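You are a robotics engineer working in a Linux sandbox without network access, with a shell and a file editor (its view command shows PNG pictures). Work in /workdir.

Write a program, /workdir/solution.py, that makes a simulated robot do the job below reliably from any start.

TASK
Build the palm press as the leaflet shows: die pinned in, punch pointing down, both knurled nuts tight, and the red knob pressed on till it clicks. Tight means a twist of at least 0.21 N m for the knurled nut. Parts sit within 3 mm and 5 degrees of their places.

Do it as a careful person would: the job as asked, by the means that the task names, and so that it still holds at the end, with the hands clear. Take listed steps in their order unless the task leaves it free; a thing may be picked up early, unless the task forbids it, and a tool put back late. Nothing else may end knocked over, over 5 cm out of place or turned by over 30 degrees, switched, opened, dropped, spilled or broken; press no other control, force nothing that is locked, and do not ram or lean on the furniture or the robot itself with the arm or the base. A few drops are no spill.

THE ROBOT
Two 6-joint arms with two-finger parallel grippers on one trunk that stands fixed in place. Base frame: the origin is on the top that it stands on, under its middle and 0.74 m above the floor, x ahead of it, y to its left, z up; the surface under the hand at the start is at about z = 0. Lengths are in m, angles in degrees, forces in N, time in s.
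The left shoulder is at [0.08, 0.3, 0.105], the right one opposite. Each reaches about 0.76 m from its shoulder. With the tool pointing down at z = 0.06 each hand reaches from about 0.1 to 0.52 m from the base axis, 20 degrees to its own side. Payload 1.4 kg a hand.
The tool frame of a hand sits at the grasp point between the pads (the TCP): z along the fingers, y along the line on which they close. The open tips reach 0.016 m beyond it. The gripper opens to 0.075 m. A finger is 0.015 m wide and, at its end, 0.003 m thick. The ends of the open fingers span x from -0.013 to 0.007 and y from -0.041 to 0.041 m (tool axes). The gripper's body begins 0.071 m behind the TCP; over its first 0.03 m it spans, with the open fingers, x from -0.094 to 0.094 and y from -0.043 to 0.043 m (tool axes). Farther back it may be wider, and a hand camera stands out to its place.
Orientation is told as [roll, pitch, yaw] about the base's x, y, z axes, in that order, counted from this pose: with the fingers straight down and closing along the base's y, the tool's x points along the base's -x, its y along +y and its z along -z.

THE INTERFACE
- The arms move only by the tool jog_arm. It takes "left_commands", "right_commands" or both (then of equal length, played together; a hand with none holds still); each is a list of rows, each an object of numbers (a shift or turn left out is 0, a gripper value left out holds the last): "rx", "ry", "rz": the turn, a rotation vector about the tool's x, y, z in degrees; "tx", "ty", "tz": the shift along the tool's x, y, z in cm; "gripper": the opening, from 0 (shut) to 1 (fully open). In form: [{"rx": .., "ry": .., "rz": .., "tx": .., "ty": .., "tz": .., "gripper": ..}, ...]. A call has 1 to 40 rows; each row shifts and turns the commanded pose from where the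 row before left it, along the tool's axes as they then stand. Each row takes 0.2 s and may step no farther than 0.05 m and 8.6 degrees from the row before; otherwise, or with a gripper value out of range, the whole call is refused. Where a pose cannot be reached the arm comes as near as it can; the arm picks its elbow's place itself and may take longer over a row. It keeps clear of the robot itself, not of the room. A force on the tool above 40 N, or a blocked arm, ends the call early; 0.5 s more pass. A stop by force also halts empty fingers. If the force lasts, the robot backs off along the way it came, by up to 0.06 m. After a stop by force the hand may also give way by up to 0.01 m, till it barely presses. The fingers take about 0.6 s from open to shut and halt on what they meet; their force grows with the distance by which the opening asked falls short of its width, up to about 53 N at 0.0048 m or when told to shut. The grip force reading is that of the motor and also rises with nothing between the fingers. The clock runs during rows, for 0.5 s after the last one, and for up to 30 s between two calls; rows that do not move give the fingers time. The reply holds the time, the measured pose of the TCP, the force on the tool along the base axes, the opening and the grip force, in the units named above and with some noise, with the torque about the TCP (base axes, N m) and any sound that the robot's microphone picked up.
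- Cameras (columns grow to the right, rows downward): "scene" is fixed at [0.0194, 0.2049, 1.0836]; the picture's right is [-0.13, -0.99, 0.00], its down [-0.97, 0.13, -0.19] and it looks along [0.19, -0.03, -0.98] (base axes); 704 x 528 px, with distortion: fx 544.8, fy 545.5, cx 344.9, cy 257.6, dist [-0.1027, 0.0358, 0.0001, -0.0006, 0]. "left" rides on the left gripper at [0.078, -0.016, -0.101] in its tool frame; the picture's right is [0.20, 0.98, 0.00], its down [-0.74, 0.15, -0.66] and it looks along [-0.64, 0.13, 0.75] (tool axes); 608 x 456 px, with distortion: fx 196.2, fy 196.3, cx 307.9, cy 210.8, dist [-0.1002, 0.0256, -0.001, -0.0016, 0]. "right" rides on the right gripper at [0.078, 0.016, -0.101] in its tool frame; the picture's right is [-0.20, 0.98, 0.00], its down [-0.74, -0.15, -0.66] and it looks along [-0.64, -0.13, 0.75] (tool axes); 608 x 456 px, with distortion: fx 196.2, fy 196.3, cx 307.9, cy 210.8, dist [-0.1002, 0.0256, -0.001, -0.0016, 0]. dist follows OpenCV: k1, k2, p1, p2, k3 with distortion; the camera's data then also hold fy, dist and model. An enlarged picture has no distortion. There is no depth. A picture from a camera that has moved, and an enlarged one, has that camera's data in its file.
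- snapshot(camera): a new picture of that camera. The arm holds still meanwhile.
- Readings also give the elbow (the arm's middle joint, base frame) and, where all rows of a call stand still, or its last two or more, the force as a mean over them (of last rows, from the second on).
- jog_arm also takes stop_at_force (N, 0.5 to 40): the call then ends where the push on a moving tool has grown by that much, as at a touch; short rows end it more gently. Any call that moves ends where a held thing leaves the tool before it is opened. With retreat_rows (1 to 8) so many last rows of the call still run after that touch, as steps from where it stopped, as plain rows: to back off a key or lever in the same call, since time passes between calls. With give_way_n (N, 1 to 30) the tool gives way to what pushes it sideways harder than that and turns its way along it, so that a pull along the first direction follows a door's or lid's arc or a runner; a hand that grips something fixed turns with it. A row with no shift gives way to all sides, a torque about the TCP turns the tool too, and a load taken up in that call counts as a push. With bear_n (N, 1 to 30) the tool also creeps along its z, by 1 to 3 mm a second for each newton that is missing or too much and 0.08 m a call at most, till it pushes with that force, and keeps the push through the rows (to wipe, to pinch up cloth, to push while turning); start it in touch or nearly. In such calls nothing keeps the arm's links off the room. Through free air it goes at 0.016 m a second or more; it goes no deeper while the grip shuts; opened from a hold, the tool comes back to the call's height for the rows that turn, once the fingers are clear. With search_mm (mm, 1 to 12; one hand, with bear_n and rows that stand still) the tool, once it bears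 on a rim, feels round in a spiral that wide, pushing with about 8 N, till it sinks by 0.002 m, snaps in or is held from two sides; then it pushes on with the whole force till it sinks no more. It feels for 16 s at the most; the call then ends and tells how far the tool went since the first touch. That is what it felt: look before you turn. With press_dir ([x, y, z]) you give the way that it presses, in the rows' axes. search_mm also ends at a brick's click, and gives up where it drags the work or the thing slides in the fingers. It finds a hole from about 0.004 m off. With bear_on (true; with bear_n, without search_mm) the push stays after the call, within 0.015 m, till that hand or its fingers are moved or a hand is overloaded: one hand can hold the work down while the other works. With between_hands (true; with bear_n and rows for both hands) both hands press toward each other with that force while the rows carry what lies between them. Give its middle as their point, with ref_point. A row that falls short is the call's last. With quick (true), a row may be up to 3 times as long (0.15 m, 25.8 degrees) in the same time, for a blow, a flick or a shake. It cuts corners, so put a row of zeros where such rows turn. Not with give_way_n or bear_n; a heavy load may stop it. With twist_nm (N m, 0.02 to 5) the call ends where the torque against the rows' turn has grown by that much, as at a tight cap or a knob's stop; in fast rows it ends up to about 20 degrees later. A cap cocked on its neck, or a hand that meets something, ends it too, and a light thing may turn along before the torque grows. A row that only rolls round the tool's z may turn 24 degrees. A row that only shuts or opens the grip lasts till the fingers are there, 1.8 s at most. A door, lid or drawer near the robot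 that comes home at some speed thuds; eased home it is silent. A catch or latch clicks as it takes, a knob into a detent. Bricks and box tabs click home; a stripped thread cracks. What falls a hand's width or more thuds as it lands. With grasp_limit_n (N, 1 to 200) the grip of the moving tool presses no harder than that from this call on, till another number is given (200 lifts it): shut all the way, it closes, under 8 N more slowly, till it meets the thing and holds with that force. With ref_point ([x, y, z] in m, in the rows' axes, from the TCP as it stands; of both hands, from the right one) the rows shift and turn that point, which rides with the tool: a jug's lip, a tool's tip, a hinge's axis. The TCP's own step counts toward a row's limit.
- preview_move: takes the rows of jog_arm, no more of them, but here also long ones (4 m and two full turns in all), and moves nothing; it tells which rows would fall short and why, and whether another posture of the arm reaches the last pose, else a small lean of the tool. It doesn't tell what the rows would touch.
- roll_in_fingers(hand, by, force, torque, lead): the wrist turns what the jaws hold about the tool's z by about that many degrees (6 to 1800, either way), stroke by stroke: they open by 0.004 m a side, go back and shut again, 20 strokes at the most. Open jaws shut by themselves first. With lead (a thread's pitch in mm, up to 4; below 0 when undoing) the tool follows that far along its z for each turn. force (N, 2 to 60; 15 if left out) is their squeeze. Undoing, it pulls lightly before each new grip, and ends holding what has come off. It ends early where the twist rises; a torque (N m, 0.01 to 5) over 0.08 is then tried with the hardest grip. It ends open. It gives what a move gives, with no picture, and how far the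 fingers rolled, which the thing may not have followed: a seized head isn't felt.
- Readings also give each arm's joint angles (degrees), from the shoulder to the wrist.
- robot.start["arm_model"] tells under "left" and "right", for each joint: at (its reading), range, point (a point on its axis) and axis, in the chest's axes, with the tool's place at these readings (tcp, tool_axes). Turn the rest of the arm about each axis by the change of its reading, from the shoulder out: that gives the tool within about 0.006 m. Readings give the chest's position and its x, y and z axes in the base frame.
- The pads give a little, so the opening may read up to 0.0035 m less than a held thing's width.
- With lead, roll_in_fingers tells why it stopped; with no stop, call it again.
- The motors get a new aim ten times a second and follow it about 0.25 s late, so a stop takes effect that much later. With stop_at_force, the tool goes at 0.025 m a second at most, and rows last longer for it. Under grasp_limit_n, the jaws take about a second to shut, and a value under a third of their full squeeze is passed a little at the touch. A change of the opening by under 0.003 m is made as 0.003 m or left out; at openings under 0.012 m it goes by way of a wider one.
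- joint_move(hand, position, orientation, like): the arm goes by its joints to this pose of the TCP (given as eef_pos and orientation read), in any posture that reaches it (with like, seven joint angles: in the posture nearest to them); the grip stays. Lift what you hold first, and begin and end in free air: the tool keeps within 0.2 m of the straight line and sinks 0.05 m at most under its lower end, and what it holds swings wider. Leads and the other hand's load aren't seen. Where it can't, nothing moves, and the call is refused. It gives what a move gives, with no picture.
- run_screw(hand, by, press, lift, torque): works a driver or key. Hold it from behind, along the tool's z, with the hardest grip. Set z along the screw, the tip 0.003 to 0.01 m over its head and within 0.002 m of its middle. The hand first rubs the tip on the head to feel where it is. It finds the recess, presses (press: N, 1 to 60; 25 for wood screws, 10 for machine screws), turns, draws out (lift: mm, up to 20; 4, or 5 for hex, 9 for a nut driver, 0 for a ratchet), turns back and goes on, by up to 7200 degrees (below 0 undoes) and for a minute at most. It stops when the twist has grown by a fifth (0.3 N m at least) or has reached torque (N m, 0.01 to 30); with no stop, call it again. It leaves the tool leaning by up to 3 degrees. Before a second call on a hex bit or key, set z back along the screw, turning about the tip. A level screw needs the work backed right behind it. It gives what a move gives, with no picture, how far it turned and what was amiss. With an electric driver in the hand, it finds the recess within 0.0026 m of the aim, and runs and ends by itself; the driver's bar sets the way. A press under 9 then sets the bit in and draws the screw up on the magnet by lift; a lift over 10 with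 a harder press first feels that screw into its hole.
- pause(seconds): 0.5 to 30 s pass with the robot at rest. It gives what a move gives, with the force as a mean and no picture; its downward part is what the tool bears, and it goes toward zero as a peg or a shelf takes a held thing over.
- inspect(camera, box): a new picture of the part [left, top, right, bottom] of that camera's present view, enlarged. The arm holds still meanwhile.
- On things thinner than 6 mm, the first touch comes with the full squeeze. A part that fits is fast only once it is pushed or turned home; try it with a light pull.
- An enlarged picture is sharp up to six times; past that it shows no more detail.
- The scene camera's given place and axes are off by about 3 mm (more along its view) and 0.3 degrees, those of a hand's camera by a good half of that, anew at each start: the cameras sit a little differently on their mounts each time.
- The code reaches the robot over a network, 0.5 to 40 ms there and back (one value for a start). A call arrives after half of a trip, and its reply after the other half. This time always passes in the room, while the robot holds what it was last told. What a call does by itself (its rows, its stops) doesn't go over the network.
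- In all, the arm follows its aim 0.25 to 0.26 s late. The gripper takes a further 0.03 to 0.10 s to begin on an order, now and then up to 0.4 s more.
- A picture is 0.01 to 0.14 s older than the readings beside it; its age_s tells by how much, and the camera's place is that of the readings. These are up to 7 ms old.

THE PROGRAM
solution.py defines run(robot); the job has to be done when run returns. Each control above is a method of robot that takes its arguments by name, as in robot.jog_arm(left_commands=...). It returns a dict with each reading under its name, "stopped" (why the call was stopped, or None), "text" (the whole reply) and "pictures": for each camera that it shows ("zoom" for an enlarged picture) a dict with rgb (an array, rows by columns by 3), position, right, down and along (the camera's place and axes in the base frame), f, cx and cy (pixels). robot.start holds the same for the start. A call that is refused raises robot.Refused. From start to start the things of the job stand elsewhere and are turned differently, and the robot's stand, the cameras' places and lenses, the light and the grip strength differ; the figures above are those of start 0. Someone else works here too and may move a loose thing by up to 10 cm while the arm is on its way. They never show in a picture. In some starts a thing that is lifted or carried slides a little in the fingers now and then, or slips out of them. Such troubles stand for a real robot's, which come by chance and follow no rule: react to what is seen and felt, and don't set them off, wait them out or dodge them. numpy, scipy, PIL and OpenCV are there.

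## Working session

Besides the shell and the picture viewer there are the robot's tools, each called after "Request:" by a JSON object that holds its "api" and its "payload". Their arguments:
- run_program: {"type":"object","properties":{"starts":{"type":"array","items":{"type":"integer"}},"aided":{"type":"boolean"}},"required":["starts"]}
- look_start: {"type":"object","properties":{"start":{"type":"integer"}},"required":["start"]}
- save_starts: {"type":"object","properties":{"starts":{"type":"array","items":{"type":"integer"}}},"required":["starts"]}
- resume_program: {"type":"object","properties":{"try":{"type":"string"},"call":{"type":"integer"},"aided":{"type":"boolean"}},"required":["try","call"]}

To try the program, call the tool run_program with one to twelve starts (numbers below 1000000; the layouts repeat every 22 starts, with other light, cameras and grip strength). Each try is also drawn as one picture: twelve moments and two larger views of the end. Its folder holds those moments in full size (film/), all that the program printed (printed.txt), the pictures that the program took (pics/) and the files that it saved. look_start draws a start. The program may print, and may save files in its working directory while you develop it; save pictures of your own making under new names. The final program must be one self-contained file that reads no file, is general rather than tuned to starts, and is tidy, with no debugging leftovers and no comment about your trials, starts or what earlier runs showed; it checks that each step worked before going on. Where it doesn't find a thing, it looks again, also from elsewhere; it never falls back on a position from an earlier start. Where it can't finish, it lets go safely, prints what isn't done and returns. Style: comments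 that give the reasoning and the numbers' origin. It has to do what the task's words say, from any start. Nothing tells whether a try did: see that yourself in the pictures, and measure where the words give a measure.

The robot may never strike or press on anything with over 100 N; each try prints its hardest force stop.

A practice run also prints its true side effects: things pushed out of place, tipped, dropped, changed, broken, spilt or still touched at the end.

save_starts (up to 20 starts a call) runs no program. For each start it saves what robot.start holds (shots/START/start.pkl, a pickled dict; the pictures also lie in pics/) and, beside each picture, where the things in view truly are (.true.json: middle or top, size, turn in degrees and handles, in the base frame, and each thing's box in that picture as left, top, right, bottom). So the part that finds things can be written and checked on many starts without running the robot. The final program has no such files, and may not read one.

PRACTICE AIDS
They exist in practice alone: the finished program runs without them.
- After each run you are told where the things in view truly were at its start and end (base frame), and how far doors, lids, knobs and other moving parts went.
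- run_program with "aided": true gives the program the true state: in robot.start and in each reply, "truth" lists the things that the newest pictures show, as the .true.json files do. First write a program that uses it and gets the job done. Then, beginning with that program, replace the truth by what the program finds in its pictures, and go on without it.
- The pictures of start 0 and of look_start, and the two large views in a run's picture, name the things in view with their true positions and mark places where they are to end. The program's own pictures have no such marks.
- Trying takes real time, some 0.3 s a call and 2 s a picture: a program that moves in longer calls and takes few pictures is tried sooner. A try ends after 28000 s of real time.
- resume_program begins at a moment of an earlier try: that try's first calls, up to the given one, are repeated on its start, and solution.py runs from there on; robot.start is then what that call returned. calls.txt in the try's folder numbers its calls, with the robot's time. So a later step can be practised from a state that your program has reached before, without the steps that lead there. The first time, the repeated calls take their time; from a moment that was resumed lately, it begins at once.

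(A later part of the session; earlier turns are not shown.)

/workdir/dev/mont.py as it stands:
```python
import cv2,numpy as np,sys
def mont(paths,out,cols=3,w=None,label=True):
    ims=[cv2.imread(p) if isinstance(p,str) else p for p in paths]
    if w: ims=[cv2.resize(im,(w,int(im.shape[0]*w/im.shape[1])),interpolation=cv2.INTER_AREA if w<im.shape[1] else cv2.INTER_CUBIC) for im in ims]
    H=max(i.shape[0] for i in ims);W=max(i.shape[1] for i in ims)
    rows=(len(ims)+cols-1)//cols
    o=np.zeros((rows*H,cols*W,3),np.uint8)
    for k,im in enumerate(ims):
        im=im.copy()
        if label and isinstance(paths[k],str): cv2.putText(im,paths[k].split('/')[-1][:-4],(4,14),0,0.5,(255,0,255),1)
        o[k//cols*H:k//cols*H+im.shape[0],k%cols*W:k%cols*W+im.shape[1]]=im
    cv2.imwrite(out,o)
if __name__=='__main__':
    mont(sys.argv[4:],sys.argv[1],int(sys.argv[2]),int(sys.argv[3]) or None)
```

```bash
cd /workdir/dev; cat src/90_job.py
```

```text
# ---------------------------------------------------------------- the job

def seats_of(table):
    """The leaflet's steps in their order, with heights from the sizes of the parts below each."""
    def on_posts(kind, z, entries, **options):
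        return [Seat(table, kind, x, y, z, entries, **options) for x, y in POSTS]

    def holes(z):
        return [(0, POST_Y, z), (0, -POST_Y, z)]

    # A ring meets first the stud's tip and then the post's shoulder, 21 mm lower.
    return [Seat(table, DIE, POST_X, 0, PLATE_TOP, [5.5], [(-18, 0, 0), (18, 0, 0)], hover=85),
            Seat(table, PIN, PIN_X, 0, 12.6, [17, 11.4], hover=75, flat=0.3, through=(DIE, (-38, 0, 5.6))),
            *on_posts(COLLAR, 24, [124, 103], slides=True),
            *on_posts(SPRING, 44, [104, 83], slides=True),
            Seat(table, RAM, POST_X, 0, 68, [64, 43], holes(16), flat=0.7),
            *on_posts(SPACER, 98, [50, 29], slides=True),
            Seat(table, CROSSHEAD, POST_X, 0, 128, [20], holes(0)),
            *on_posts(NUT, 140, [8], flat=0.03),
            Seat(table, ROD, POST_X, 0, 98, [42, 8], through=(CROSSHEAD, (0, 0, 12))),
            Seat(table, KNOB, POST_X, 0, 171, [12], hover=8)]


def loose_ones(table, kind, near):
    """The parts of a kind that are still to go in; looks for one, first near a point, if none is known."""
    def known():
        return [thing for thing in table.best(kind) if not thing.built]

    if near is not None:
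        look_over(table, [kind], near, 0.16)
    if not known():
        table.astray.add(kind)
        look_over(table, [kind])
    if not known():
        # It may have been taken for another part, so every loose one is looked at afresh.
        for thing in table.things:
            if thing.kind in PARTS and not thing.built:
                thing.score = min(thing.score, SURE - 0.02)
        look_over(table, [kind])
    if not known():
        raise Trouble(f"no {kind.name} is to be seen")
    # One that lies in the press has to be out of the way first.
    return [thing for thing in known() if table.floor(thing.middle)] or known()


def take(table, plan, thing):
    """Pick the part; a posture in which that went wrong is avoided from then on."""
    posture = plan.arm.error.joints(thing.T @ plan.grip.T)[0]
    try:
        pick(table, plan.arm, thing, plan.grip)
    except Trouble as trouble:
        if not isinstance(trouble, NotThere):
            plan.arm.shunned.append(posture)
        raise


def fetch(table, seat, near):
    """Take a part for this seat; one that no grip brings there is first set down another way.

    Returns the arm and the planned pose in the press.
    """
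    for _ in range(6):
        loose, seatings = loose_ones(table, seat.kind, near), {}
        plan, thing = max(((plan_direct(table, thing, thing.T, seat, seatings), thing) for thing in loose),
                          key=lambda pair: pair[0].merit)
        relay = Plan()
        if plan.merit < 0.12:
            relay, other = max(((plan_relay(table, thing, seat, seatings), thing) for thing in loose),
                               key=lambda pair: pair[0].merit)
        for p, t in [(plan, thing)] + ([(relay, other)] if relay.merit else []): note("=====plan" if p is plan else "=====relay", kind=seat.kind, merit=p.merit * 1000, at=t.middle, lean=round(lean_of(t.T) / DEG), how=p.arm and (p.arm.side, p.grip.key[0], round(tilt_of(t.T @ p.grip.T) / DEG), round(heading_of(t.T @ p.grip.T) / DEG), round(tilt_of(p.goal @ p.grip.T) / DEG), round(heading_of(p.goal @ p.grip.T) / DEG), round(lean_of(p.goal) / DEG)), release=p.release)
        # Each setting down that has not helped makes the next one worth less.
        if plan.merit > 0.3 ** (1 + len(seat.relays)) * relay.merit:
            take(table, plan, thing)
            return plan.arm, plan.goal
        if not relay.merit:
            break
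        take(table, relay, other)
        seat.relays.append(apply(relay.goal, seat.kind.middle))
        near = set_down(table, relay.arm, relay.goal)
    raise NotThere(f"no grip brings the {seat.kind.name} to its place", thing)


def place(table, arm, seat, goal, release):
    """Build the held part in, let go of it and make sure by a picture that it sits."""
    thing = arm.held
    hover(table, arm, seat, goal)
    if seat.kind is NUT:
        screw_on(table, arm, seat, goal)
    elif seat.kind is KNOB:
        press_on(table, arm, seat, goal)
    else:
        insert(table, arm, seat, goal, release)
    let_go(table, arm, goal)
    confirm(table, arm, seat, thing, goal, seat.kind in (NUT, KNOB))


def confirm(table, arm, seat, thing, goal, fastened):
    """Count the part as built in if a picture shows it in its place; else note where it is."""
    thing.T = goal
    seen = seen_at(table, arm, thing, goal, seat.entries[0] + 5 * MM)
    if seen is None and not fastened:
        table.astray.add(thing.kind)
        raise NotThere(f"the {thing.kind.name} is not seen in its place", thing)
    off = 0 if seen is None else norm(apply(seen, thing.kind.middle) - thing.middle)
    # A nut that has tightened and a knob that has clicked are home, and must not be pulled at.
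    thing.built = fastened or off < 3 * MM and thing.kind not in (NUT, KNOB)
    if thing.kind is ROD or not thing.built:
        thing.T = seen
    if not thing.built:
        raise Trouble(f"the {thing.kind.name} sits loose, {off / MM:.0f} mm off its place")


def fell_home(table, seat, near):
    """Whether a part that slipped out right over its seat has dropped into it."""
    if norm(near[:2] - seat.T[:2, 3]) > 25 * MM:
        return False
    thing = Thing(seat.kind, seat.T)
    table.things.append(thing)
    confirm(table, min(table.arms, key=lambda arm: norm(arm.pose[:3, 3] - near)), seat, thing, seat.T, False)
    return True


def recover(table, trouble):
    """Bring the hands clear after a trouble. Returns where a part that is gone was last, and if it fell."""
    near, fell = None, False
    if isinstance(trouble, NotThere) and trouble.thing in table.things and trouble.thing is not table.base:
        near = trouble.thing.middle
        table.things.remove(trouble.thing)
        table.disproved.append(trouble.thing)
    for arm in table.arms:
        if arm.held and not arm.holding:
            near, fell = table.lose(arm.held, apply(arm.pose @ arm.grip, arm.held.kind.middle)), True
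            arm.held = None
        if table.clearance(arm, arm.q, arm.opening, table.standing(), arm.load)[0] < 15 * MM or arm.pose[2, 3] < 0.1:
            arm.go_slack()
            if not arm.held:
                arm.set_gap(max(arm.opening, arm.width + LET_GO))
            table.withdraw(arm)
            arm.go_slack()
    return near, fell


def build_in(table, seat):
    """One step of the leaflet, tried again after whatever went wrong."""
    near, misses, trouble, at_press = None, 0, None, False
    if seat.kind is KNOB:
        # The rod has play in its socket, so the knob goes to where its tip was seen.
        seat.at[:2] = apply(inv(table.base.T) @ table.best(ROD)[0].T, (0, 0, 85 * MM))[:2]
    for _ in range(12):
        try:
            if trouble:
                last, trouble = trouble, None
                (near, fell), misses = recover(table, last), misses + 1
                if fell and fell_home(table, seat, near):
                    return
                if at_press and not fell:
                    at_press = False
                    follow_base(table)
            arm, planned = next((arm for arm in table.arms if arm.held), None), []
            if arm is None:
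                arm, goal = fetch(table, seat, near)
                planned, misses = [goal], 0
            merit, goal, release = plan_seating(table, arm, seat, Grip(inv(arm.grip), arm.width), arm.held, planned)
            note("seating", merit=merit * 1000, release=release)
            if merit and misses < 2:
                at_press = True
                return place(table, arm, seat, goal, release)
            # It may be held another way than is thought, so it gets a close look before the next pick.
            table.astray.add(seat.kind)
            near = put_aside(table, arm)
        except (Trouble, table.scene.robot.Refused) as error:
            print(f"Trouble with the {seat.kind.name}: {error}.")
            note("TROUBLE", why=str(error))
            trouble = error
    if trouble:
        recover(table, trouble)
    raise Trouble(f"the {seat.kind.name} could not be built in")


def clear_hands(table):
    """Set down what is held and draw both arms in, as far as that can be done."""
    for arm in table.arms:
        try:
            if arm.held:
                put_aside(table, arm)
            table.park(arm)
        except (Trouble, arm.robot.Refused) as trouble:
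            print(f"The {arm.side} arm stays where it is: {trouble}.")


def run(robot):
    table, left = Table(robot), ["every part"]
    try:
        set_up(table)
        seats = seats_of(table)
        for number, seat in enumerate(seats):
            left = [later.kind.name for later in seats[number:]]
            save_state(table, number)
            build_in(table, seat)
        print("The press is built.")
    except Exception as trouble:    # whatever it was, the hands have to be cleared
        print(f"Stopped: {trouble}. Not built in: {', '.join(left)}.")
        note("STOP", why=traceback.format_exc()[-900:])
    clear_hands(table)
```

```bash
cd /workdir/dev; grep -n "note(\|keep_\|save_state\|NOTE\|traceback" src/*.py | cut -c1-220; cat o_ast.py
```

```text
src/55_finding.py:95:    if options: note("guess", picture, *((lambda t: (t.kind, t.T))(max(fitted, key=lambda t: t.score)) if fitted else ()), n=len(options), best=sorted([(round(t.score, 2), t.kind.name) for t in fitte
src/55_finding.py:142:        note("leaflet", pictures[1], LEAFLET, T, merit=merit.max(), at=apply(T, LEAFLET.middle))
src/55_finding.py:155:    keep_patch(picture, paint or "blot", patch)
src/55_finding.py:178:    keep_patch(wide, None, None)
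src/55_finding.py:273:        note("lookout", side=arm.side, q=str(np.round(q / DEG)), gain=int(seen[k]), of=len(spots), lack=[k.name for k in lacking(table, kinds)])
src/60_survey.py:12:    for each in pictures: note("base", each, BASE, seen, ag=agreement, moved=between(picture.T, camera))
src/70_handling.py:315:    keep_lying(picture, kind, T)
src/70_handling.py:316:    note("lying", picture, kind, T, merit=merit, ag=agreement, moved=between(thing.T, T), at=apply(T, kind.middle))
src/70_handling.py:358:    note("held", picture, kind, T, ag=agreement, moved=between(thing.T, T), grip=apply(inv(tool) @ T, kind.middle))
src/70_handling.py:359:    keep_held(picture, arm, T)
src/70_handling.py:383:    note("shut", gap=arm.opening, force=arm.reply[arm.side + "_grip_force"], aim=between(thing.T @ grip.T, before),
src/70_handling.py:411:        note("lower", aim=aim, off=between(raised(goal, aim), arm.pose @ arm.grip), force=arm.reply[arm.side + "_contact_force"], push=arm.push)
src/70_handling.py:511:        note("follow", picture, BASE, seen, ag=agreement, moved=between(base.T, seen))
src/70_handling.py:554:    note("hole", picture, kind, T, ag=agreement, off=off, moved=between(host.T, T))
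src/70_handling.py:567:    note("start", off=between(above, arm.pose))
src/70_handling.py:579:        note("touch", a=touches[0], b=touches[1])
src/70_handling.py:610:            note("felt", off=between(goal, arm.pose @ arm.grip), text=arm.reply["stopped"])
src/70_handling.py:630:    note("down", by=arm.height_over(goal))
src/70_handling.py:646:        note("after", picture, kind, seen, ag=agreement, off=between(T, seen), shown=shown(arm.pose))
src/80_fastening.py:19:        note("twist", twist=str(round(twist, 2)), lag=lag / DEG, why=stopped)
src/80_fastening.py:54:    note("on stud", by=arm.height_over(goal))
src/80_fastening.py:69:        note("stroke", total=total / DEG, tq=str(arm.reply[arm.side + "_torque"][2]), why=stopped, off=between(goal, arm.pose @ arm.grip))
src/80_fastening.py:107:        note("press", force=force, off=between(goal, arm.pose @ arm.grip), f=arm.reply[arm.side + "_contact_force"], why=stopped, heard=arm.sounds[heard:])
src/90_job.py:72:        for p, t in [(plan, thing)] + ([(relay, other)] if relay.merit else []): note("=====plan" if p is plan else "=====relay", kind=seat.kind, merit=p.merit * 1000, at=t.middle, lean=round(lean_of(t.T
src/90_job.py:166:            note("seating", merit=merit * 1000, release=release)
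src/90_job.py:175:            note("TROUBLE", why=str(error))
src/90_job.py:200:            save_state(table, number)
src/90_job.py:205:        note("STOP", why=traceback.format_exc()[-900:])
from o_ram import *
NOTE['save']=False; NOTE['log']=open('/dev/null','w')
class TB: 
    astray=set(PARTS)
    def floor(s,p): return 0.0
last=None
for f in sorted(sum((glob.glob('ly/*%s*lying_%s*.pkl'%(sys.argv[1],k)) for k in sys.argv[2:]),[])):
    n=int(f.split('_')[2])
    if last and last[0]==f[:15] and n-last[1]<4: continue
    last=f[:15],n
    p,kind,T,truth,kw=load(f)
    if not truth: continue
    res=[];t0=time.time()
    for r,rest in enumerate(kind.rests):
        there=shift(*apply(T,kind.middle)[:2])
        b=best_guess(p,[Thing(kind,there@w) for w in ways_to_lie(kind,rest)]+[Thing(kind,T)]*(r==0),10*MM,2)
        if b: res.append((evidence(kind.solids,b.T,p),b.score,round(lean_of(b.T)/DEG)))
    res.sort(reverse=True)
    t=min(truth,key=lambda t:norm(np.array(t['centre'])-apply(T,kind.middle)))
    print(f[12:-4],t['tilt'],' | '.join('%4.1f %.2f L%d'%r for r in res[:3]),'%.0fs'%(time.time()-t0))
```

```bash
cd /workdir/dev; for r in 148 153 158 159; do echo == $r; grep -n "TROUBLE" ../runs/041_start$r/log.txt; done; cat tl.sh
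```

```text
== 148
218:328 TROUBLE  why=the spring is held up 76 mm over its place
232:353 TROUBLE  why=the spring is held up 97 mm over its place
520:858 TROUBLE  why=the knurled nut is not where it was seen
== 153
221:304 TROUBLE  why=the press is not where it was seen
== 158
189:290 TROUBLE  why=the collar is held up 83 mm over its place
466:746 TROUBLE  why=no grip brings the knurled nut to its place
== 159
195:292 TROUBLE  why=the press is not where it was seen
#!/bin/bash
# tl.sh RUN from to : log lines between two call numbers
awk -v a=$2 -v b=$3 '$1>=a && $1<=b' /workdir/runs/$1/log.txt | grep -v "${4:-guess#}" | awk '{k=$2;sub(/#.*/,"",k); if(k=="base"&&$1==p)next; p=(k=="base")?$1:-1; print}' | cut -c1-${5:-200}
```

```bash
cd /workdir/dev; cat src/70_handling.py | sed -n 290,662p
```

```text
def lookalikes(table, kind, T):
    """What a part seen from afar may turn out to be."""
    middle = apply(T, kind.middle)
    there = shift(*middle[:2], table.floor(middle))
    if kind in (COLLAR, SPRING) and abs(T[2, 2]) > 0.9:
        # From straight above the two look alike; a view from close by shows their heights.
        return [Thing(twin, there) for twin in (COLLAR, SPRING)]
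    if kind is RAM and lean_of(T) > 5 * DEG:
        # The plate shows from afar, but hardly on which side its dark punch is.
        return [Thing(RAM, there @ spin(heading_of(T) + yaw) @ rest) for rest in RAM.rests for yaw in (0, np.pi)]
    if kind in table.astray:
        return [Thing(kind, there @ way) for rest in kind.rests for way in ways_to_lie(kind, rest)]
    return []


def measure_lying(table, arm, thing, covariance, slide):
    """Measure a part from the hand that is about to take it; returns the new covariance."""
    kind = thing.kind
    picture = among_things(table, arm, arm.look(thing.corners, 6 + slide / MM), thing)
    merit, T = Clues(picture, thing.middle, kind.radius / 25).slide(kind, thing.T, slide)
    T, agreement, covariance = max(
        (fit(kind.solids, start, [picture], covariance, (10, 7, 5, 3, 3, 2), kind.middle) for start in (T, thing.T)),
        key=lambda result: result[1])
    keep_lying(picture, kind, T)
    note("lying", picture, kind, T, merit=merit, ag=agreement, moved=between(thing.T, T), at=apply(T, kind.middle))
    if slide > 10 * MM and (others := lookalikes(table, kind, T)):
        best = best_guess(picture, [Thing(kind, T), *others], 10 * MM, 13)
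        if best and best.score > LIKELY and (best.kind is not kind or all(
                (best.T @ alike)[:3, 2] @ T[:3, 2] < 0.98 for alike in kind.alike)):
            thing.kind, thing.T, thing.score = best.kind, best.T, best.score
            raise Trouble(f"from close by it is a {best.kind.name} that leans {lean_of(best.T) / DEG:.0f} degrees")
    if merit + agreement < 0.85:
        raise NotThere(f"the {kind.name} is not where it was seen", thing)
    thing.T = T
    return covariance


def fit_held(picture, kind, T, tool):
    """The pose and agreement of a part last known at T, which may have slid or turned along the pads."""
    reaches = (14, 10, 7, 5, 3, 3, 2)
    best = fit(kind.solids, T, [picture], spread(1.5, 1.0, 1.5, 1.5), reaches, kind.middle)[:2]
    pinch, axes = apply(tool, (0, 0, 9 * MM)), np.kron(np.eye(2), tool[:3, :3])
    along_pads = axes @ np.diag(np.r_[np.array([2, 0.7, 2]) * MM, np.array([1, 3, 1]) * DEG] ** 2) @ axes.T
    slides = np.mgrid[-7:8, -0.6:0.7:0.6, -4:13].reshape(3, -1).T * MM @ tool[:3, :3].T
    tips = [pose(at=pinch) @ pose(turn(tool[:3, 1] * tip * DEG)) @ pose(at=-pinch) for tip in range(-24, 25, 3)]
    clues, to_beat = Clues(picture, pinch, 0.6 * MM), best[1] + 0.06
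    for _, start in sorted((clues.shifted(kind, tip @ T, slides) for tip in tips), key=lambda pair: -pair[0])[:3]:
        slid = fit(kind.solids, start, [picture], along_pads, reaches[1:], apply(inv(start), pinch))[:2]
        # A shift along the view only changes the size a little, so it takes more to be believed.
        ray = (pinch - picture.eye) / norm(pinch - picture.eye)
        merit = slid[1] - 0.02 * abs((apply(slid[0] @ inv(T), pinch) - pinch) @ ray) / MM
        if merit > to_beat:
            best, to_beat = slid, merit
    return best


def measure_held(table, arm):
    """Measure how the part sits in the fingers."""
    thing, tool = arm.held, arm.pose
    kind, thing.T = thing.kind, tool @ arm.grip
    if kind is SPRING:
        # Its coils give no clear edges; its bore leaves 2.5 mm of play on the stud for what it may slide.
        return
    picture = arm.look(thing.corners, 12)
    picture.hiders += [(other.kind.solids, other.T) for other in table.things if other.built or other is table.base]
    T, agreement = fit_held(picture, kind, thing.T, tool)
    note("held", picture, kind, T, ag=agreement, moved=between(thing.T, T), grip=apply(inv(tool) @ T, kind.middle))
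    keep_held(picture, arm, T)
    if agreement < max(0.3, 0.45 * thing.agreement):
        raise Trouble(f"the {kind.name} does not sit in the fingers as it was taken")
    thing.T, thing.agreement, arm.grip = T, agreement, inv(tool) @ T


def pick(table, arm, thing, grip):
    gap = min(grip.width + SPARE_GAP, FULL_GAP)
    table.travel(arm, arm.error.joints(grip.over(thing.T, LIFT))[0], gap)
    covariance = measure_lying(table, arm, thing, doubt_of(thing.T, 5, 4) + spread(0, 1.7, 0.5, 0), 15 * MM)
    arm.line(grip.over(thing.T, 20 * MM))
    if thing.kind is not SPRING:    # from this near its coils would be taken for its rims
        measure_lying(table, arm, thing, covariance + spread(1, 0.5, 0.3, 0.3), 3 * MM)
    try:
        arm.line(grip.over(thing.T, 2 * MM), 6 * MM)
        arm.settle(thing.T @ grip.T, 0.8 * MM)
    except Barred:
        # Next to an arm's foot the last millimetres may be barred; the pads are wide enough for 3.
        if norm(between(thing.T @ grip.T, arm.pose)[:3]) > 3 * MM:
            raise
    before = arm.pose
    arm.width = grip.width
    arm.set_gap(grip.width + 3 * MM)
    arm.set_gap(grip.width - SQUEEZE, 3 * MM)
    note("shut", gap=arm.opening, force=arm.reply[arm.side + "_grip_force"], aim=between(thing.T @ grip.T, before),
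         pulled=between(before, arm.pose))
    if not arm.holding:
        raise NotThere(f"the fingers closed to {arm.opening / MM:.0f} mm on the {thing.kind.name}", thing)
    # The pads take out what the hand was off across them; what it was off along them stays.
    off = inv(arm.pose) @ thing.T @ grip.T
    arm.grip = pose(ry(turn_of(off[:3, :3])[1]), off[:3, 3] * [1, 0, 1]) @ inv(grip.T)
    arm.held, thing.agreement, thing.score = thing, 0.0, 2.0
    measure_held(table, arm)
    arm.line(raised(arm.pose, LIFT), 6 * MM)
    if not arm.holding:
        raise Trouble(f"the {thing.kind.name} stayed behind")
    if table.floor(thing.middle):
        table.withdraw(arm)


def lower(arm, goal, height, step, patience=0):
    """Go down the line over `goal` to this height; False if the part is held up on the way.

    A part that is held up beside that line gets `patience` more nudges toward it.
    """
    stalls = 0
    for _ in range(30):
        now = arm.height_over(goal)
        if now < height + 1.5 * MM:
            return True
        aim = max(height, now - (1.5 * MM if stalls else step))
        arm.line(raised(goal, aim) @ inv(arm.grip), 3 * MM, free=False)
        note("lower", aim=aim, off=between(raised(goal, aim), arm.pose @ arm.grip), force=arm.reply[arm.side + "_contact_force"], push=arm.push)
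        astray = norm(between(goal, arm.pose @ arm.grip)[:2])
        if astray > 6 * MM:
            raise Trouble(f"the {arm.held.kind.name} is pushed {astray / MM:.0f} mm aside")
        stalls = stalls + 1 if arm.height_over(goal) - aim > 0.7 * (now - aim) and arm.push > 3 * MM else 0
        if stalls > patience * (astray > 0.7 * MM):
            break
    return False


def let_go(table, arm, T):
    """Stop pushing, open the fingers a little and go up; the part is left at T."""
    relaxed = arm.joints(arm.pose)[0] + arm.bias
    arm.send([relaxed + arm.bearing(arm.q)])
    # The lead that bore the part's weight goes as the fingers open.
    arm.send([relaxed] * 3, arm.opening + np.array([0.5, 1, 1]) * (LET_GO + 2 * MM))
    arm.held.T, arm.held = T, None
    table.withdraw(arm)


def set_down(table, arm, goal):
    """Put the held part on the table at about this pose.

    Unless it rests on a flat face there, it may still roll or tip; then it is forgotten, and the
    place where to look for it is returned.
    """
    thing = arm.held
    table.travel(arm, arm.error.joints(raised(goal, LIFT) @ inv(arm.grip))[0])
    above = raised(goal, 10 * MM) @ inv(arm.grip)
    arm.line(above, 6 * MM)
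    arm.settle(above, 1.5 * MM)
    # The table's height is known to a few millimetres here, so feel for it.
    lower(arm, goal, -10 * MM, 3 * MM)
    let_go(table, arm, raised(arm.pose @ arm.grip, -arm.height_over(goal)))
    faces = [(rest @ alike)[2, :3] for rest, alike in itertools.product(thing.kind.rests, thing.kind.alike)]
    faces = [up for up in faces if abs(up[2] if thing.kind.round else np.abs(up).max()) > 0.999]
    if np.max(faces @ goal[2, :3]) > np.cos(3 * DEG) and abs(thing.corners[:, 2].min()) < 3 * MM:
        return None
    return table.lose(thing, thing.middle)


def put_aside(table, arm):
    """Set the held part down on a free spot, if the arm can in one of its resting poses."""
    thing, grip = arm.held, Grip(inv(arm.grip), arm.width)
    thing.T = arm.pose @ arm.grip
    goals = [goal for _, _, goal in ways_to_set_down(arm, thing.kind, thing.T, grip)]
    goals.sort(key=lambda goal: tipped(thing.kind, goal))
    for goal in [*goals, thing.kind.resting(thing.T[:3, :3])]:
        poses = [place @ goal for place in placings(free_spots(table, thing))]
        q = joints_above(arm, [T @ grip.T for T in poses], np.linspace(0, LIFT, 4))
        for k in np.argsort(-comfort(q), kind="stable")[:20]:
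            if comfort(q[k]) > 0 and table.clearance(arm, q[k], arm.width, table.standing()).min() > -MM:
                return set_down(table, arm, poses[k])
    raise Trouble(f"there is no place to set the {thing.kind.name} down")


# ---------------------------------------------------------------- seating

def stud_points(table):
    """For each stud, points on its tip and its foot."""
    return [apply(table.base.T, np.array([(x + dx, y + dy, z) for z in (POST_TOP + 8, STUD_TOP)
                                          for dx, dy in ((4, 0), (-4, 0), (0, 4), (0, -4))]) * MM)
            for x, y in POSTS]


def with_press(table, arm, picture):
    """Tell the picture about the parts that are built in or held."""
    if arm.held:
        arm.held.T = arm.pose @ arm.grip
    picture.hiders = picture.hiders + [(t.kind.solids, t.T) for t in table.things
                                       if t.built or t is arm.held]
    return picture


def sight_press(table, arm, doubt):
    """Correct the hand's pose, which may be `doubt` mm off, by pictures of the base and the studs."""
    view = with_press(table, arm, arm.view())
    studs = [points for points in stud_points(table) if view.shows(points).mean() > 0.3]
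    pictures = [arm.look(table.base.corners)] + [arm.look(points, 12) for points in studs]
    camera, agreement, _ = locate_camera(
        table, [with_press(table, arm, picture) for picture in pictures], [table.base.T],
        spread(doubt, doubt, doubt / 4, doubt / 4), (16, 10, 6, 4, 3, 2))
    # Built-in parts cover much of the base; few edges suffice if they lie just where they should.
    moved = norm(apply(arm.view().T @ inv(camera), table.base.middle) - table.base.middle)
    if agreement < (0.25 if moved < 2 * doubt * MM else 0.4):
        raise NotThere("the press is not where it was seen", table.base)
    arm.fix = camera @ inv(arm.error.tool(arm.q)[0] @ arm.error.seat())


def follow_base(table):
    """The base stands loose, and a part that jams can drag it along: see where it stands now."""
    base = table.base
    arm = min(table.arms, key=lambda arm: (arm.held is not None, norm(arm.pose[:3, 3] - base.middle)))
    for q in views_of_base(table, arm):
        table.travel(arm, q, FULL_GAP)
        picture = with_press(table, arm, arm.look(base.corners, 25))
        slid = Clues(picture, base.middle, 2.5 * MM).slide(BASE, base.T, 30 * MM)[1]
        seen, agreement = max((fit(BASE.solids, T @ spin(yaw * DEG), [picture], spread(6, 1, 0.3, 4),
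                                   (16, 10, 6, 4, 3, 2))[:2] for T in (base.T, slid) for yaw in (0, -5, 5)),
                              key=lambda result: result[1])
        note("follow", picture, BASE, seen, ag=agreement, moved=between(base.T, seen))
        if agreement > 0.5:
            move = shift(*seen[:2, 3]) @ spin(yaw_of(seen)) @ inv(base.T)
            # What moves no corner by 2 mm is as likely the arm's own error.
            if np.linalg.norm(apply(move, base.corners) - base.corners, axis=1).max() > 2 * MM:
                for thing in [base, *(thing for thing in table.things if thing.built)]:
                    thing.T = move @ thing.T
            return


def beside(table, arm, tool):
    """A pose near `tool` from which the held part does not cover the studs."""
    def studs_in_view(T):
        view = arm.view(T)
        view.hiders = [(arm.held.kind.solids, T @ arm.grip)]
        return with_press(table, arm, view).shows(np.vstack(stud_points(table))).mean()

    options = [tool @ shift(y=y * MM) for y in (0, 25, -25, 35, -35)]
    options = [T for T in options if joint_room(arm.joints(T))[0] > DEG and table.clearance(
        arm, arm.joints(T), arm.width, table.standing(), arm.load)[0] > 6 * MM] or [tool]
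    return max(options, key=lambda T: studs_in_view(T) - 8 * norm(T[:3, 3] - tool[:3, 3]))


def hover(table, arm, seat, goal):
    """Carry the part over its seat, steered by pictures of it and of the press."""
    waiting = beside(table, arm, raised(goal, seat.hover) @ inv(arm.grip))
    table.travel(arm, arm.error.joints(waiting)[0])
    arm.settle(waiting, 2.5 * MM)
    measure_held(table, arm)
    sight_press(table, arm, 2)
    above = raised(goal, seat.hover) @ inv(arm.grip)
    arm.line(above, 6 * MM)
    arm.settle(above, 1 * MM if seat.hover > seat.entries[0] + 20 * MM else 2.5 * MM)


def over_hole(table, arm, kind, hole, goal):
    """The goal, moved to where this hole of a built-in part is seen: that part has play in its place."""
    host, hole = next(thing for thing in table.things if thing.built and thing.kind is kind), np.array(hole) * MM
    around = apply(host.T, hole) + 22 * MM * np.vstack([np.eye(3)[:2], -np.eye(3)[:2]])
    picture = among_things(table, arm, arm.look(around), host)
    T, agreement, _ = fit(kind.solids, host.T, [picture], spread(1.2, 0.4, 0.2, 1.2), (14, 10, 7, 5, 3, 3, 2),
                          kind.middle)
    off = (apply(T, hole) - goal[:3, 3])[:2]
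    note("hole", picture, kind, T, ag=agreement, off=off, moved=between(host.T, T))
    return shift(*off) @ goal if agreement > 0.4 and norm(off) < 3.5 * MM else goal


def line_up(table, arm, seat, goal, entry):
    """Look again, and bring the part's marks to 2.5 mm over what they have to enter. Returns the goal for that."""
    measure_held(table, arm)
    sight_press(table, arm, 0.6)
    if seat.through and entry == seat.entries[0]:
        goal = over_hole(table, arm, *seat.through, goal)
    above = raised(goal, entry + 2.5 * MM) @ inv(arm.grip)
    arm.line(above, 4 * MM)
    arm.settle(above, 0.5 * MM, apply(arm.grip, seat.marks))
    note("start", off=between(above, arm.pose))
    return goal


def centre_on_stud(arm, above):
    """Touch the stud inside the held ring from four sides; the middle tells how the ring truly sits."""
    for axis in rz(heading_of(arm.pose)).T[:2]:
        touches = []
        for sense in (1, -1):
            # The play is 2.5 mm each way, the ring may be as far off, and friction takes 2 mm.
            arm.line(pose(at=sense * 7 * MM * axis) @ above @ inv(arm.grip), 3 * MM, free=False)
            touches.append((apply(arm.pose @ arm.grip, (0, 0, 8 * MM)) - above[:3, 3]) @ axis)
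        note("touch", a=touches[0], b=touches[1])
        arm.grip = inv(arm.pose) @ pose(at=-np.mean(touches) * axis) @ arm.pose @ arm.grip
    arm.line(above @ inv(arm.grip), 3 * MM)
    arm.settle(above @ inv(arm.grip), 0.5 * MM, apply(arm.grip, [(0, 0, 0)]))


def enter(table, arm, seat, goal, entry, depth):
    """Get the part past one thing that it has to slip over or into, down to `depth` over its seat."""
    def past():
        # The die is inside its fence well before it is down, where the fingertips may rest on the rails.
        return arm.height_over(goal) < max(entry - 4 * MM, depth + 1.5 * MM, 3.5 * MM)

    # A ring that has the stud inside it cannot be far off, so it is tried without another look.
    on_stud, aim = seat.slides and entry < seat.entries[0], goal
    for attempt, aside in enumerate((0, 3.5, -7, 10.5, -14)):
        if not on_stud:
            if seat.kind is SPRING:
                # It is not measured in the fingers, so try to either side along the pads.
                arm.grip = shift(aside * MM) @ arm.grip
            aim = line_up(table, arm, seat, goal, entry)
        elif attempt:
            centre_on_stud(arm, raised(goal, arm.height_over(goal)))
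        if lower(arm, aim, depth, 4 * MM, 2) or past():
            return
        rim = max(arm.height_over(goal), entry)
        # The robot's own search is a last resort where it misleads: it takes a spring's giving way
        # for the hole, and it tips the pin and the rod in the fingers while nothing guides them.
        # The crosshead it would only cock on one of the studs.
        misleads = seat.kind is SPRING or seat.through and entry == seat.entries[0]
        if seat.kind is not CROSSHEAD and (attempt > 1 or not misleads):
            arm.feel_for_hole()
            note("felt", off=between(goal, arm.pose @ arm.grip), text=arm.reply["stopped"])
            if norm(between(goal, arm.pose @ arm.grip)[:2]) > 10 * MM:
                raise Trouble(f"the {seat.kind.name} has slid off")
            if past():
                return
        arm.line(raised(goal, rim + 3.5 * MM) @ inv(arm.grip), 4 * MM, free=False)
    raise Trouble(f"the {seat.kind.name} does not go in")


def insert(table, arm, seat, goal, release):
    """Lower the part over or into each thing that it meets, down to `release` over its seat."""
    def go_down(height, short):
        if not lower(arm, goal, height, 15 * MM) and arm.height_over(goal) > height + short:
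            raise Trouble(f"the {seat.kind.name} is held up {arm.height_over(goal) / MM:.0f} mm over its place")

    for entry in seat.entries[seat.entries >= release]:
        go_down(entry + 4 * MM, 8 * MM)
        enter(table, arm, seat, goal, entry, max(release, entry - 6 * MM))
    # A ring that is on its post finds the rest of the way by itself.
    go_down(release, 50 * MM if seat.slides else 5 * MM)
    note("down", by=arm.height_over(goal))


def seen_at(table, arm, thing, T, higher):
    """Look for a part at pose T in the press, or up to so much higher. Returns its pose, or None."""
    kind = thing.kind

    def shown(tool):
        view = among_things(table, arm, arm.view(tool), thing)
        return view.shows(apply(T, kind.skin)).mean()

    def best_fit(starts):
        picture = arm.look(np.vstack([apply(start, kind.corners) for start in starts]), 10)
        among_things(table, arm, picture, thing)
        seen, agreement = max((fit(kind.solids, start, [picture], spread(1, 2.5, 1.5, 1.5), (14, 10, 7, 5, 3, 3, 2),
                                   kind.middle)[:2] for start in starts), key=lambda result: result[1])
        note("after", picture, kind, seen, ag=agreement, off=between(T, seen), shown=shown(arm.pose))
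        return seen, agreement

    others = sorted(views_of_base(table, arm), key=lambda q: -shown(arm.error.tool(q)[0]))[:2]
    elsewhere = [*(raised(T, height) for height in np.arange(0, higher, 5 * MM)),
                 *(pose(at=rz(angle) @ [4 * MM, 0, 0]) @ raised(T, height)
                   for angle in np.arange(4) * np.pi / 2 for height in (0, 5 * MM))]
    found = [(None, 0.35)]
    for q in [None] * int(shown(arm.pose) > 0.4) + others:
        if q is not None:
            table.travel(arm, q, FULL_GAP)
        sight_press(table, arm, 2)
        seen, agreement = best_fit([T])
        if agreement > 0.35 and norm(apply(seen, kind.middle) - apply(T, kind.middle)) < 2.7 * MM:
            return seen
        found.append(best_fit(elsewhere))
    return max(found, key=lambda result: result[1])[0]
```

```bash
cd /workdir/dev; ./tl.sh 041_start148 300 390
```

```text
302 shut  gap=19.7mm force=60.00 aim=[ 0.12  0.54 -0.78 -0.09  0.02 -0.02] pulled=[ 0.5   0.2  -0.18  0.12 -0.19  0.17]
303 seating  merit=844.54 release=23.2mm
307 base#131 press base ag=0.69 moved=[-0.75  0.59 -0.76 -0.14 -0.08  0.22]
309 lower  aim=108.0mm off=[ 0.36 -0.25 -1.03 -0.55  0.23 -0.09] force=[1.2, 2.1, 2.1] push=-1.3mm
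312 base#134 press base ag=0.67 moved=[-0.06  0.04 -0.1  -0.02 -0.03  0.09]
321 start  off=[ 0.5   0.81  0.84  0.06 -0.15  0.08]
322 lower  aim=103.3mm off=[-1.91 -1.82 -2.6  -0.65  0.55 -0.04] force=[2.8, 1.8, 3.1] push=-0.6mm
323 lower  aim=98.0mm off=[ 0.15  0.35 -1.21 -0.15  0.06 -0.03] force=[3.2, 3.3, 1.4] push=-1.8mm
324 lower  aim=87.0mm off=[ 1.27  0.85  0.2  -0.01 -0.08 -0.02] force=[3.4, 2.8, 2.0] push=-1.6mm
325 lower  aim=83.2mm off=[ 1.07  0.9   1.86  0.5  -0.56 -0.01] force=[3.2, 3.1, 2.0] push=-0.0mm
326 lower  aim=81.1mm off=[ 1.29  0.86 -0.63  0.35 -0.29 -0.08] force=[-1.1, 0.1, 1.2] push=-0.0mm
327 lower  aim=77.0mm off=[ 0.2   1.65  0.09  0.26 -0.08  0.15] force=[0.1, 0.4, 3.1] push=0.0mm
328 lower  aim=62.1mm off=[ 1.48  1.57 14.37  1.35 -1.26  0.05] force=[2.2, 0.7, 7.2] push=8.4mm
328 TROUBLE  why=the spring is held up 76 mm over its place
335 follow#137 press base ag=0.85 moved=[-1.84 -0.21 -0.6   0.02  0.06 -0.12]
335 seating  merit=846.22 release=23.2mm
342 base#138 press base ag=0.35 moved=[ 0.26  0.5   1.23 -0.11  0.78  0.09]
344 lower  aim=108.0mm off=[ 0.74 -0.48  0.86 -0.31 -0.27 -0.09] force=[3.2, 1.9, 1.9] push=0.0mm
347 base#141 press base ag=0.57 moved=[-1.15 -0.33 -0.24  0.03 -0.2  -0.  ]
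350 start  off=[ 0.31  0.11 -0.35 -0.02 -0.07 -0.03]
351 lower  aim=102.2mm off=[-0.09  0.23  0.49 -0.02 -0.07 -0.03] force=[3.2, 3.2, 2.5] push=0.3mm
352 lower  aim=98.6mm off=[ 0.12 -0.43 -0.63 -0.24  0.14 -0.13] force=[2.8, 3.2, 2.9] push=0.9mm
353 lower  aim=87.0mm off=[-0.22  0.35 10.48  1.05 -1.11 -0.01] force=[2.0, 1.3, 7.0] push=4.3mm
353 TROUBLE  why=the spring is held up 97 mm over its place
360 follow#144 press base ag=0.87 moved=[-0.06 -0.52 -0.69 -0.    0.06 -0.11]
360 seating  merit=846.22 release=23.2mm
365 lower  aim=6.9mm off=[-0.6  -0.51 -1.06 -0.08  0.1   0.18] force=[1.0, 2.6, -0.1] push=0.00
366 lower  aim=2.8mm off=[ 0.09  0.52  1.14  0.3  -0.11  0.05] force=[1.5, 2.4, 2.8] push=0.4mm
367 lower  aim=1.0mm off=[-0.25 -0.59 -0.31 -0.04 -0.12  0.05] force=[0.7, 0.0, 1.4] push=0.9mm
368 lower  aim=-2.3mm off=[-0.33 -0.71 -0.17  0.03 -0.06  0.08] force=[-0.2, -0.2, -0.1] push=1.7mm
369 lower  aim=-5.5mm off=[-0.43 -0.48 -0.12 -0.24 -0.01  0.11] force=[-0.1, -0.5, 4.1] push=1.3mm
370 lower  aim=-8.6mm off=[-0.05 -0.59  2.9  -0.29  0.07  0.01] force=[-0.3, -0.3, 5.3] push=3.8mm
373 =====plan spring merit=840.44 at=[445.07   8.92  20.13] lean=0 how=('right', 0, 20, 45, 20, 46, 0) release=17.4mm
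375 lying#145 spring merit=0.92 ag=0.62 moved=[ 1.46 -0.19 -0.42  0.09 -0.2   0.  ] at=[446.45   8.7   19.71]
382 shut  gap=19.0mm force=59.80 aim=[ 0.19 -0.02 -0.12  0.03  0.01  0.05] pulled=[ 0.77  1.02  0.32  0.21 -0.21 -0.2 ]
383 seating  merit=862.05 release=17.4mm
387 base#147 press base ag=0.49 moved=[ 0.46  1.75  0.74 -0.43  0.59 -0.12]
389 lower  aim=108.0mm off=[ 0.86  0.1  -0.95 -0.32  0.14 -0.26] force=[2.9, 2.3, 2.3] push=-1.1mm
```

```bash
cd /workdir/dev; ./tl.sh 041_start153 280 335; echo; ./tl.sh 041_start159 270 320; echo; ./tl.sh 041_start158 270 310; echo; ./tl.sh 041_start158 735 790
```

```text
282 base#138 press base ag=0.80 moved=[ 0.41  0.03  0.24  0.01 -0.05  0.03]
283 after#141 collar ag=0.82 off=[-0.23 -0.41  0.13 -0.3  -0.4  -0.  ] shown=0.71
283 state  x=(3,)
283 =====plan collar merit=748.10 at=[397.18 117.25   9.98] lean=0 how=('left', 0, 20, -45, 20, -60, 0) release=41.4mm
285 lying#142 collar merit=0.96 ag=0.66 moved=[ 2.98  0.49  0.79 -0.4  -0.56 -0.05] at=[400.06 117.8   10.77]
287 lying#144 collar merit=0.97 ag=0.68 moved=[ 0.18  0.19 -0.28  0.   -0.13  0.01] at=[400.22 117.99  10.49]
291 shut  gap=20.8mm force=49.10 aim=[-0.03  0.13 -0.23  0.07  0.08 -0.01] pulled=[-0.87  0.5  -1.81 -0.01  0.14 -0.23]
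292 held#145 collar ag=0.62 moved=[ 0.53 -0.43  0.12 -0.09 -0.21  0.  ] grip=[-2.07  0.06  9.57]
293 seating  merit=769.86 release=41.4mm
295 held#146 collar ag=0.58 moved=[ 0.29 -0.06 -0.16  0.95 -1.34  0.  ] grip=[-2.22 -0.    9.79]
298 base#147 press base ag=0.64 moved=[ 0.55  0.11 -0.54  0.21 -0.12  0.23]
300 lower  aim=128.0mm off=[-0.46  0.42 -0.73  0.22  0.08  0.  ] force=[1.5, -2.2, 3.0] push=-0.0mm
301 held#150 collar ag=0.58 moved=[-0.57  0.61  0.46  0.95  1.98  0.  ] grip=[-1.9   0.01  9.2 ]
304 base#151 press base ag=0.32 moved=[-0.45  0.02  0.85 -0.11  0.21 -0.12]
304 TROUBLE  why=the press is not where it was seen
311 follow#154 press base ag=0.82 moved=[-0.87 -0.15 -0.71 -0.06 -0.02  0.12]
311 seating  merit=769.71 release=41.4mm
315 held#155 collar ag=0.62 moved=[-0.17  0.05  0.06 -0.13  0.46  0.  ] grip=[-1.83 -0.03  9.11]
318 base#156 press base ag=0.51 moved=[ 1.06 -1.07 -0.78  0.41  0.11  0.56]
320 lower  aim=128.0mm off=[ 0.83 -0.78  1.03 -0.19 -0.23  0.  ] force=[2.6, -2.7, 1.5] push=-1.7mm
321 held#159 collar ag=0.63 moved=[-0.04  0.04  0.03 -0.07  0.18 -0.  ] grip=[-1.79 -0.01  9.06]
324 base#160 press base ag=0.63 moved=[-0.97  0.63  0.45 -0.06 -0.08 -0.27]
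329 start  off=[-0.11 -0.16  0.47 -0.13  0.12  0.2 ]
330 lower  aim=123.0mm off=[ 0.27 -0.41  0.61  0.03 -0.11  0.01] force=[2.9, -3.5, 1.3] push=0.8mm
331 lower  aim=119.6mm off=[ 0.23  0.4  -0.92  0.22  0.14 -0.02] force=[2.8, -2.7, 2.4] push=1.2mm
332 lower  aim=107.0mm off=[-0.14  0.6  -0.46  0.42  0.39 -0.05] force=[2.7, -4.0, 1.7] push=0.8mm
333 lower  aim=102.5mm off=[-0.51 -0.15  1.36 -0.13 -0.22 -0.09] force=[3.1, -1.6, 2.1] push=2.1mm
334 lower  aim=99.9mm off=[ 0.45  0.55 -0.81 -0.08  0.04  0.14] force=[0.7, -0.3, 0.9] push=2.0mm
335 lower  aim=97.0mm off=[-0.02  0.21  0.28  0.06  0.02  0.07] force=[-0.2, 0.6, 1.0] push=2.4mm

270 =====plan collar merit=692.79 at=[300.33 439.43  10.01] lean=1 how=('left', 0, 20, 30, 20, -59, 0) release=41.4mm
272 lying#113 collar merit=0.96 ag=0.68 moved=[ 0.04  1.21  1.15  1.   -0.68  0.24] at=[300.25 440.46  11.15]
274 lying#115 collar merit=0.97 ag=0.72 moved=[ 0.38  0.03  0.14  0.23 -0.26 -0.02] at=[300.58 440.45  11.29]
279 shut  gap=20.9mm force=55.90 aim=[-0.09 -0.03 -1.15 -0.01  0.08 -0.01] pulled=[-0.    0.51 -0.32  0.21  0.01 -0.03]
280 held#116 collar ag=0.64 moved=[ 0.2   0.07  0.41  0.13 -0.03  0.  ] grip=[-0.36 -0.06  9.23]
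281 seating  merit=708.44 release=41.4mm
283 held#117 collar ag=0.61 moved=[ 0.27  0.02 -0.08  0.82 -1.56 -0.  ] grip=[-0.43 -0.12  9.35]
286 base#118 press base ag=0.68 moved=[ 1.16  0.2  -0.85  0.06 -0.16  0.26]
288 lower  aim=128.0mm off=[ 1.35  0.19 -4.54  0.43  0.42  0.21] force=[1.3, -4.7, 1.6] push=-2.7mm
289 held#121 collar ag=0.61 moved=[ 0.09  0.02 -0.03  0.21 -0.25 -0.  ] grip=[-0.46 -0.1   9.39]
292 base#122 press base ag=0.36 moved=[-0.35 -0.22  1.07 -0.06  0.35 -0.21]
292 TROUBLE  why=the press is not where it was seen
299 follow#125 press base ag=0.81 moved=[-0.46  0.14 -0.28 -0.03 -0.02  0.09]
299 seating  merit=708.30 release=41.4mm
304 held#126 collar ag=0.62 moved=[-0.07  0.07  0.06 -0.02  0.01  0.  ] grip=[-0.39 -0.12  9.3 ]
307 base#127 press base ag=0.68 moved=[ 1.29  0.24 -1.12  0.05 -0.01  0.07]
309 lower  aim=128.0mm off=[ 0.03  0.63 -2.06  0.66  0.26 -0.15] force=[4.9, -5.5, 2.7] push=-4.1mm
310 held#130 collar ag=0.63 moved=[ 0.03 -0.05 -0.03 -0.01  0.01  0.  ] grip=[-0.43 -0.11  9.35]
313 base#131 press base ag=0.68 moved=[-0.13 -0.25 -0.64  0.07 -0.01 -0.01]

271 lower  aim=128.0mm off=[-0.61  0.52 -2.73  0.65  0.02  0.08] force=[2.0, -3.2, 1.3] push=-0.4mm
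272 held#107 collar ag=0.65 moved=[-0.28  1.2   0.17  0.32 -0.55 -0.01] grip=[ 0.25  0.6  12.52]
275 base#108 press base ag=0.55 moved=[ 0.73  0.27 -0.56  0.06  0.03  0.1 ]
278 start  off=[ 0.06  0.29  0.58 -0.16  0.01  0.09]
279 lower  aim=123.1mm off=[ 0.65 -0.36  1.39 -0.18 -0.15  0.03] force=[1.0, -2.0, 2.5] push=0.00
280 lower  aim=120.5mm off=[-0.37  0.26 -0.39  0.17  0.04 -0.06] force=[0.1, -0.2, 1.2] push=0.00
281 lower  aim=118.0mm off=[ 0.36  0.68 -2.19  0.13  0.1  -0.03] force=[0.8, -4.6, 2.2] push=-0.0mm
282 lower  aim=107.0mm off=[-0.16 -0.53 -1.12  0.05  0.05 -0.03] force=[2.6, -4.9, 0.5] push=0.00
283 lower  aim=101.9mm off=[ 0.3  -0.95  1.   -0.04  0.   -0.03] force=[2.5, -4.8, 2.0] push=2.4mm
284 lower  aim=98.9mm off=[-0.01 -1.24  3.88 -0.47 -0.24 -0.14] force=[2.4, -6.7, 3.1] push=4.8mm
285 lower  aim=101.3mm off=[ 0.49 -0.95  1.11 -0.5  -0.19 -0.02] force=[-1.7, 2.6, -1.7] push=0.4mm
286 lower  aim=98.4mm off=[-0.35 -1.06  3.49 -0.38 -0.21  0.16] force=[0.3, 0.1, 1.3] push=2.9mm
287 lower  aim=97.9mm off=[ 1.64  0.35  2.05 -0.3  -0.16  0.26] force=[0.3, -0.8, 1.8] push=3.0mm
288 lower  aim=97.0mm off=[ 0.25 -0.99 -3.23  0.08 -0.01  0.04] force=[-1.3, 1.4, -0.3] push=0.0mm
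289 lower  aim=78.8mm off=[ 0.7  -1.48  5.88 -0.32 -0.32  0.  ] force=[2.6, -5.5, 4.1] push=4.1mm
290 lower  aim=69.7mm off=[ 0.67 -1.59 13.09 -1.28 -0.63 -0.04] force=[1.3, -1.7, 6.7] push=14.4mm
290 TROUBLE  why=the collar is held up 83 mm over its place
297 follow#111 press base ag=0.86 moved=[-0.44  0.61 -0.08  0.1   0.02  0.23]
297 seating  merit=421.09 release=17.7mm
302 held#112 collar ag=0.73 moved=[-1.4   1.64  0.04 -3.54 -2.05 -0.01] grip=[ 2.25  0.19 10.51]
305 base#113 press base ag=0.51 moved=[ 1.2   0.34 -0.76  0.12  0.07 -0.26]
307 lower  aim=128.0mm off=[ 1.31 -0.87  2.9  -0.07  0.05  0.31] force=[1.3, -2.4, 1.2] push=5.8mm
308 lower  aim=128.0mm off=[-0.22  0.1  -3.65  0.37  0.31  0.03] force=[1.9, -5.0, 3.2] push=2.1mm
309 held#116 collar ag=0.74 moved=[ 0.22 -0.67 -0.11  0.05 -0.11 -0.  ] grip=[ 1.8   0.04 11.04]

736 twist  twist=0.28 lag=2.70 why=None
737 twist  twist=0.58 lag=4.41 why=None
745 base#218 press base ag=0.50 moved=[-0.33  1.11  0.37 -0.02 -0.26  0.2 ]
746 after#220 knurled nut ag=0.64 off=[-0.66 -0.18  0.59 -0.57  0.16  0.  ] shown=0.94
746 state  x=(11,)
746 =====plan knurled nut merit=0.00 at=[ 141.52 -288.41    8.94] lean=0 how=None release=0.00
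746 TROUBLE  why=no grip brings the knurled nut to its place
750 lookout  side=right q=[-27.  10.  69.  84.  90. 108.] gain=34 of=38 lack=[]
750 =====plan knurled nut merit=0.00 at=[ 139.16 -289.35    9.02] lean=0 how=None release=0.00
750 =====relay knurled nut merit=81.03 at=[ 139.16 -289.35    9.02] lean=0 how=('right', 0, -10, -45, -10, -45, 0) release=0.00
752 lying#223 knurled nut merit=0.74 ag=0.63 moved=[ 1.59  1.26  0.33  0.07 -0.06  0.  ] at=[ 140.74 -288.1     9.35]
754 lying#224 knurled nut merit=0.60 ag=0.56 moved=[-0.33 -0.29  0.03  0.1  -0.02  0.01] at=[ 140.41 -288.4     9.38]
759 shut  gap=28.1mm force=56.00 aim=[-0.24 -0.52 -0.69 -0.02  0.05 -0.1 ] pulled=[-0.29 -0.26 -0.25  0.18  0.01  0.38]
760 held#225 knurled nut ag=0.56 moved=[ 0.38 -0.33  0.88 -0.37  0.87  0.  ] grip=[ 3.33  0.18 10.4 ]
764 lower  aim=8.0mm off=[-0.33  0.06 -0.98  0.05 -0.19 -0.08] force=[1.0, 0.7, 0.9] push=0.5mm
765 lower  aim=4.0mm off=[ 0.69 -1.92 -0.76 -0.16  0.05 -0.02] force=[-1.6, -1.5, 0.2] push=0.9mm
766 lower  aim=0.3mm off=[ 0.47 -0.46  0.93  0.05 -0.02  0.04] force=[0.0, -0.4, 2.2] push=1.8mm
767 lower  aim=-1.8mm off=[ 0.18 -0.37  3.1   0.05 -0.02  0.14] force=[0.7, 0.1, 3.5] push=4.3mm
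770 =====plan knurled nut merit=806.08 at=[160.17  39.62   9.  ] lean=0 how=('right', 0, 10, 75, 10, 45, 0) release=0.00
772 lying#226 knurled nut merit=0.74 ag=0.61 moved=[-1.13  0.72  1.2  -0.07  0.24  0.01] at=[159.08  40.35  10.2 ]
774 lying#227 knurled nut merit=0.73 ag=0.56 moved=[-0.5   0.03 -0.06 -0.03  0.05 -0.  ] at=[158.59  40.39  10.14]
783 shut  gap=27.4mm force=56.40 aim=[ 0.11 -0.27 -0.22 -0.03  0.11 -0.01] pulled=[-0.64  0.8   0.07  0.07 -0.12  0.18]
784 held#228 knurled nut ag=0.66 moved=[-0.1   0.52  0.85  0.57 -0.05 -0.  ] grip=[ 0.34  0.22 10.58]
785 seating  merit=736.15 release=0.00
787 held#229 knurled nut ag=0.66 moved=[-0.04 -0.02  0.04  0.02 -0.01 -0.  ] grip=[ 0.38  0.23 10.53]
788 base#230 press base ag=0.77 moved=[ 0.26  0.68 -0.13 -0.09 -0.01  0.14]
790 held#231 knurled nut ag=0.66 moved=[ 0.   -0.01  0.02  0.   -0.05  0.  ] grip=[ 0.39  0.22 10.51]
```

```bash
cd /workdir/dev; python3 mont.py /workdir/view/x.png 3 520 ../runs/041_start153/n/15[123]_*.jpg ../runs/041_start159/n/12[234]_*.jpg
```

```text
(no output)
```

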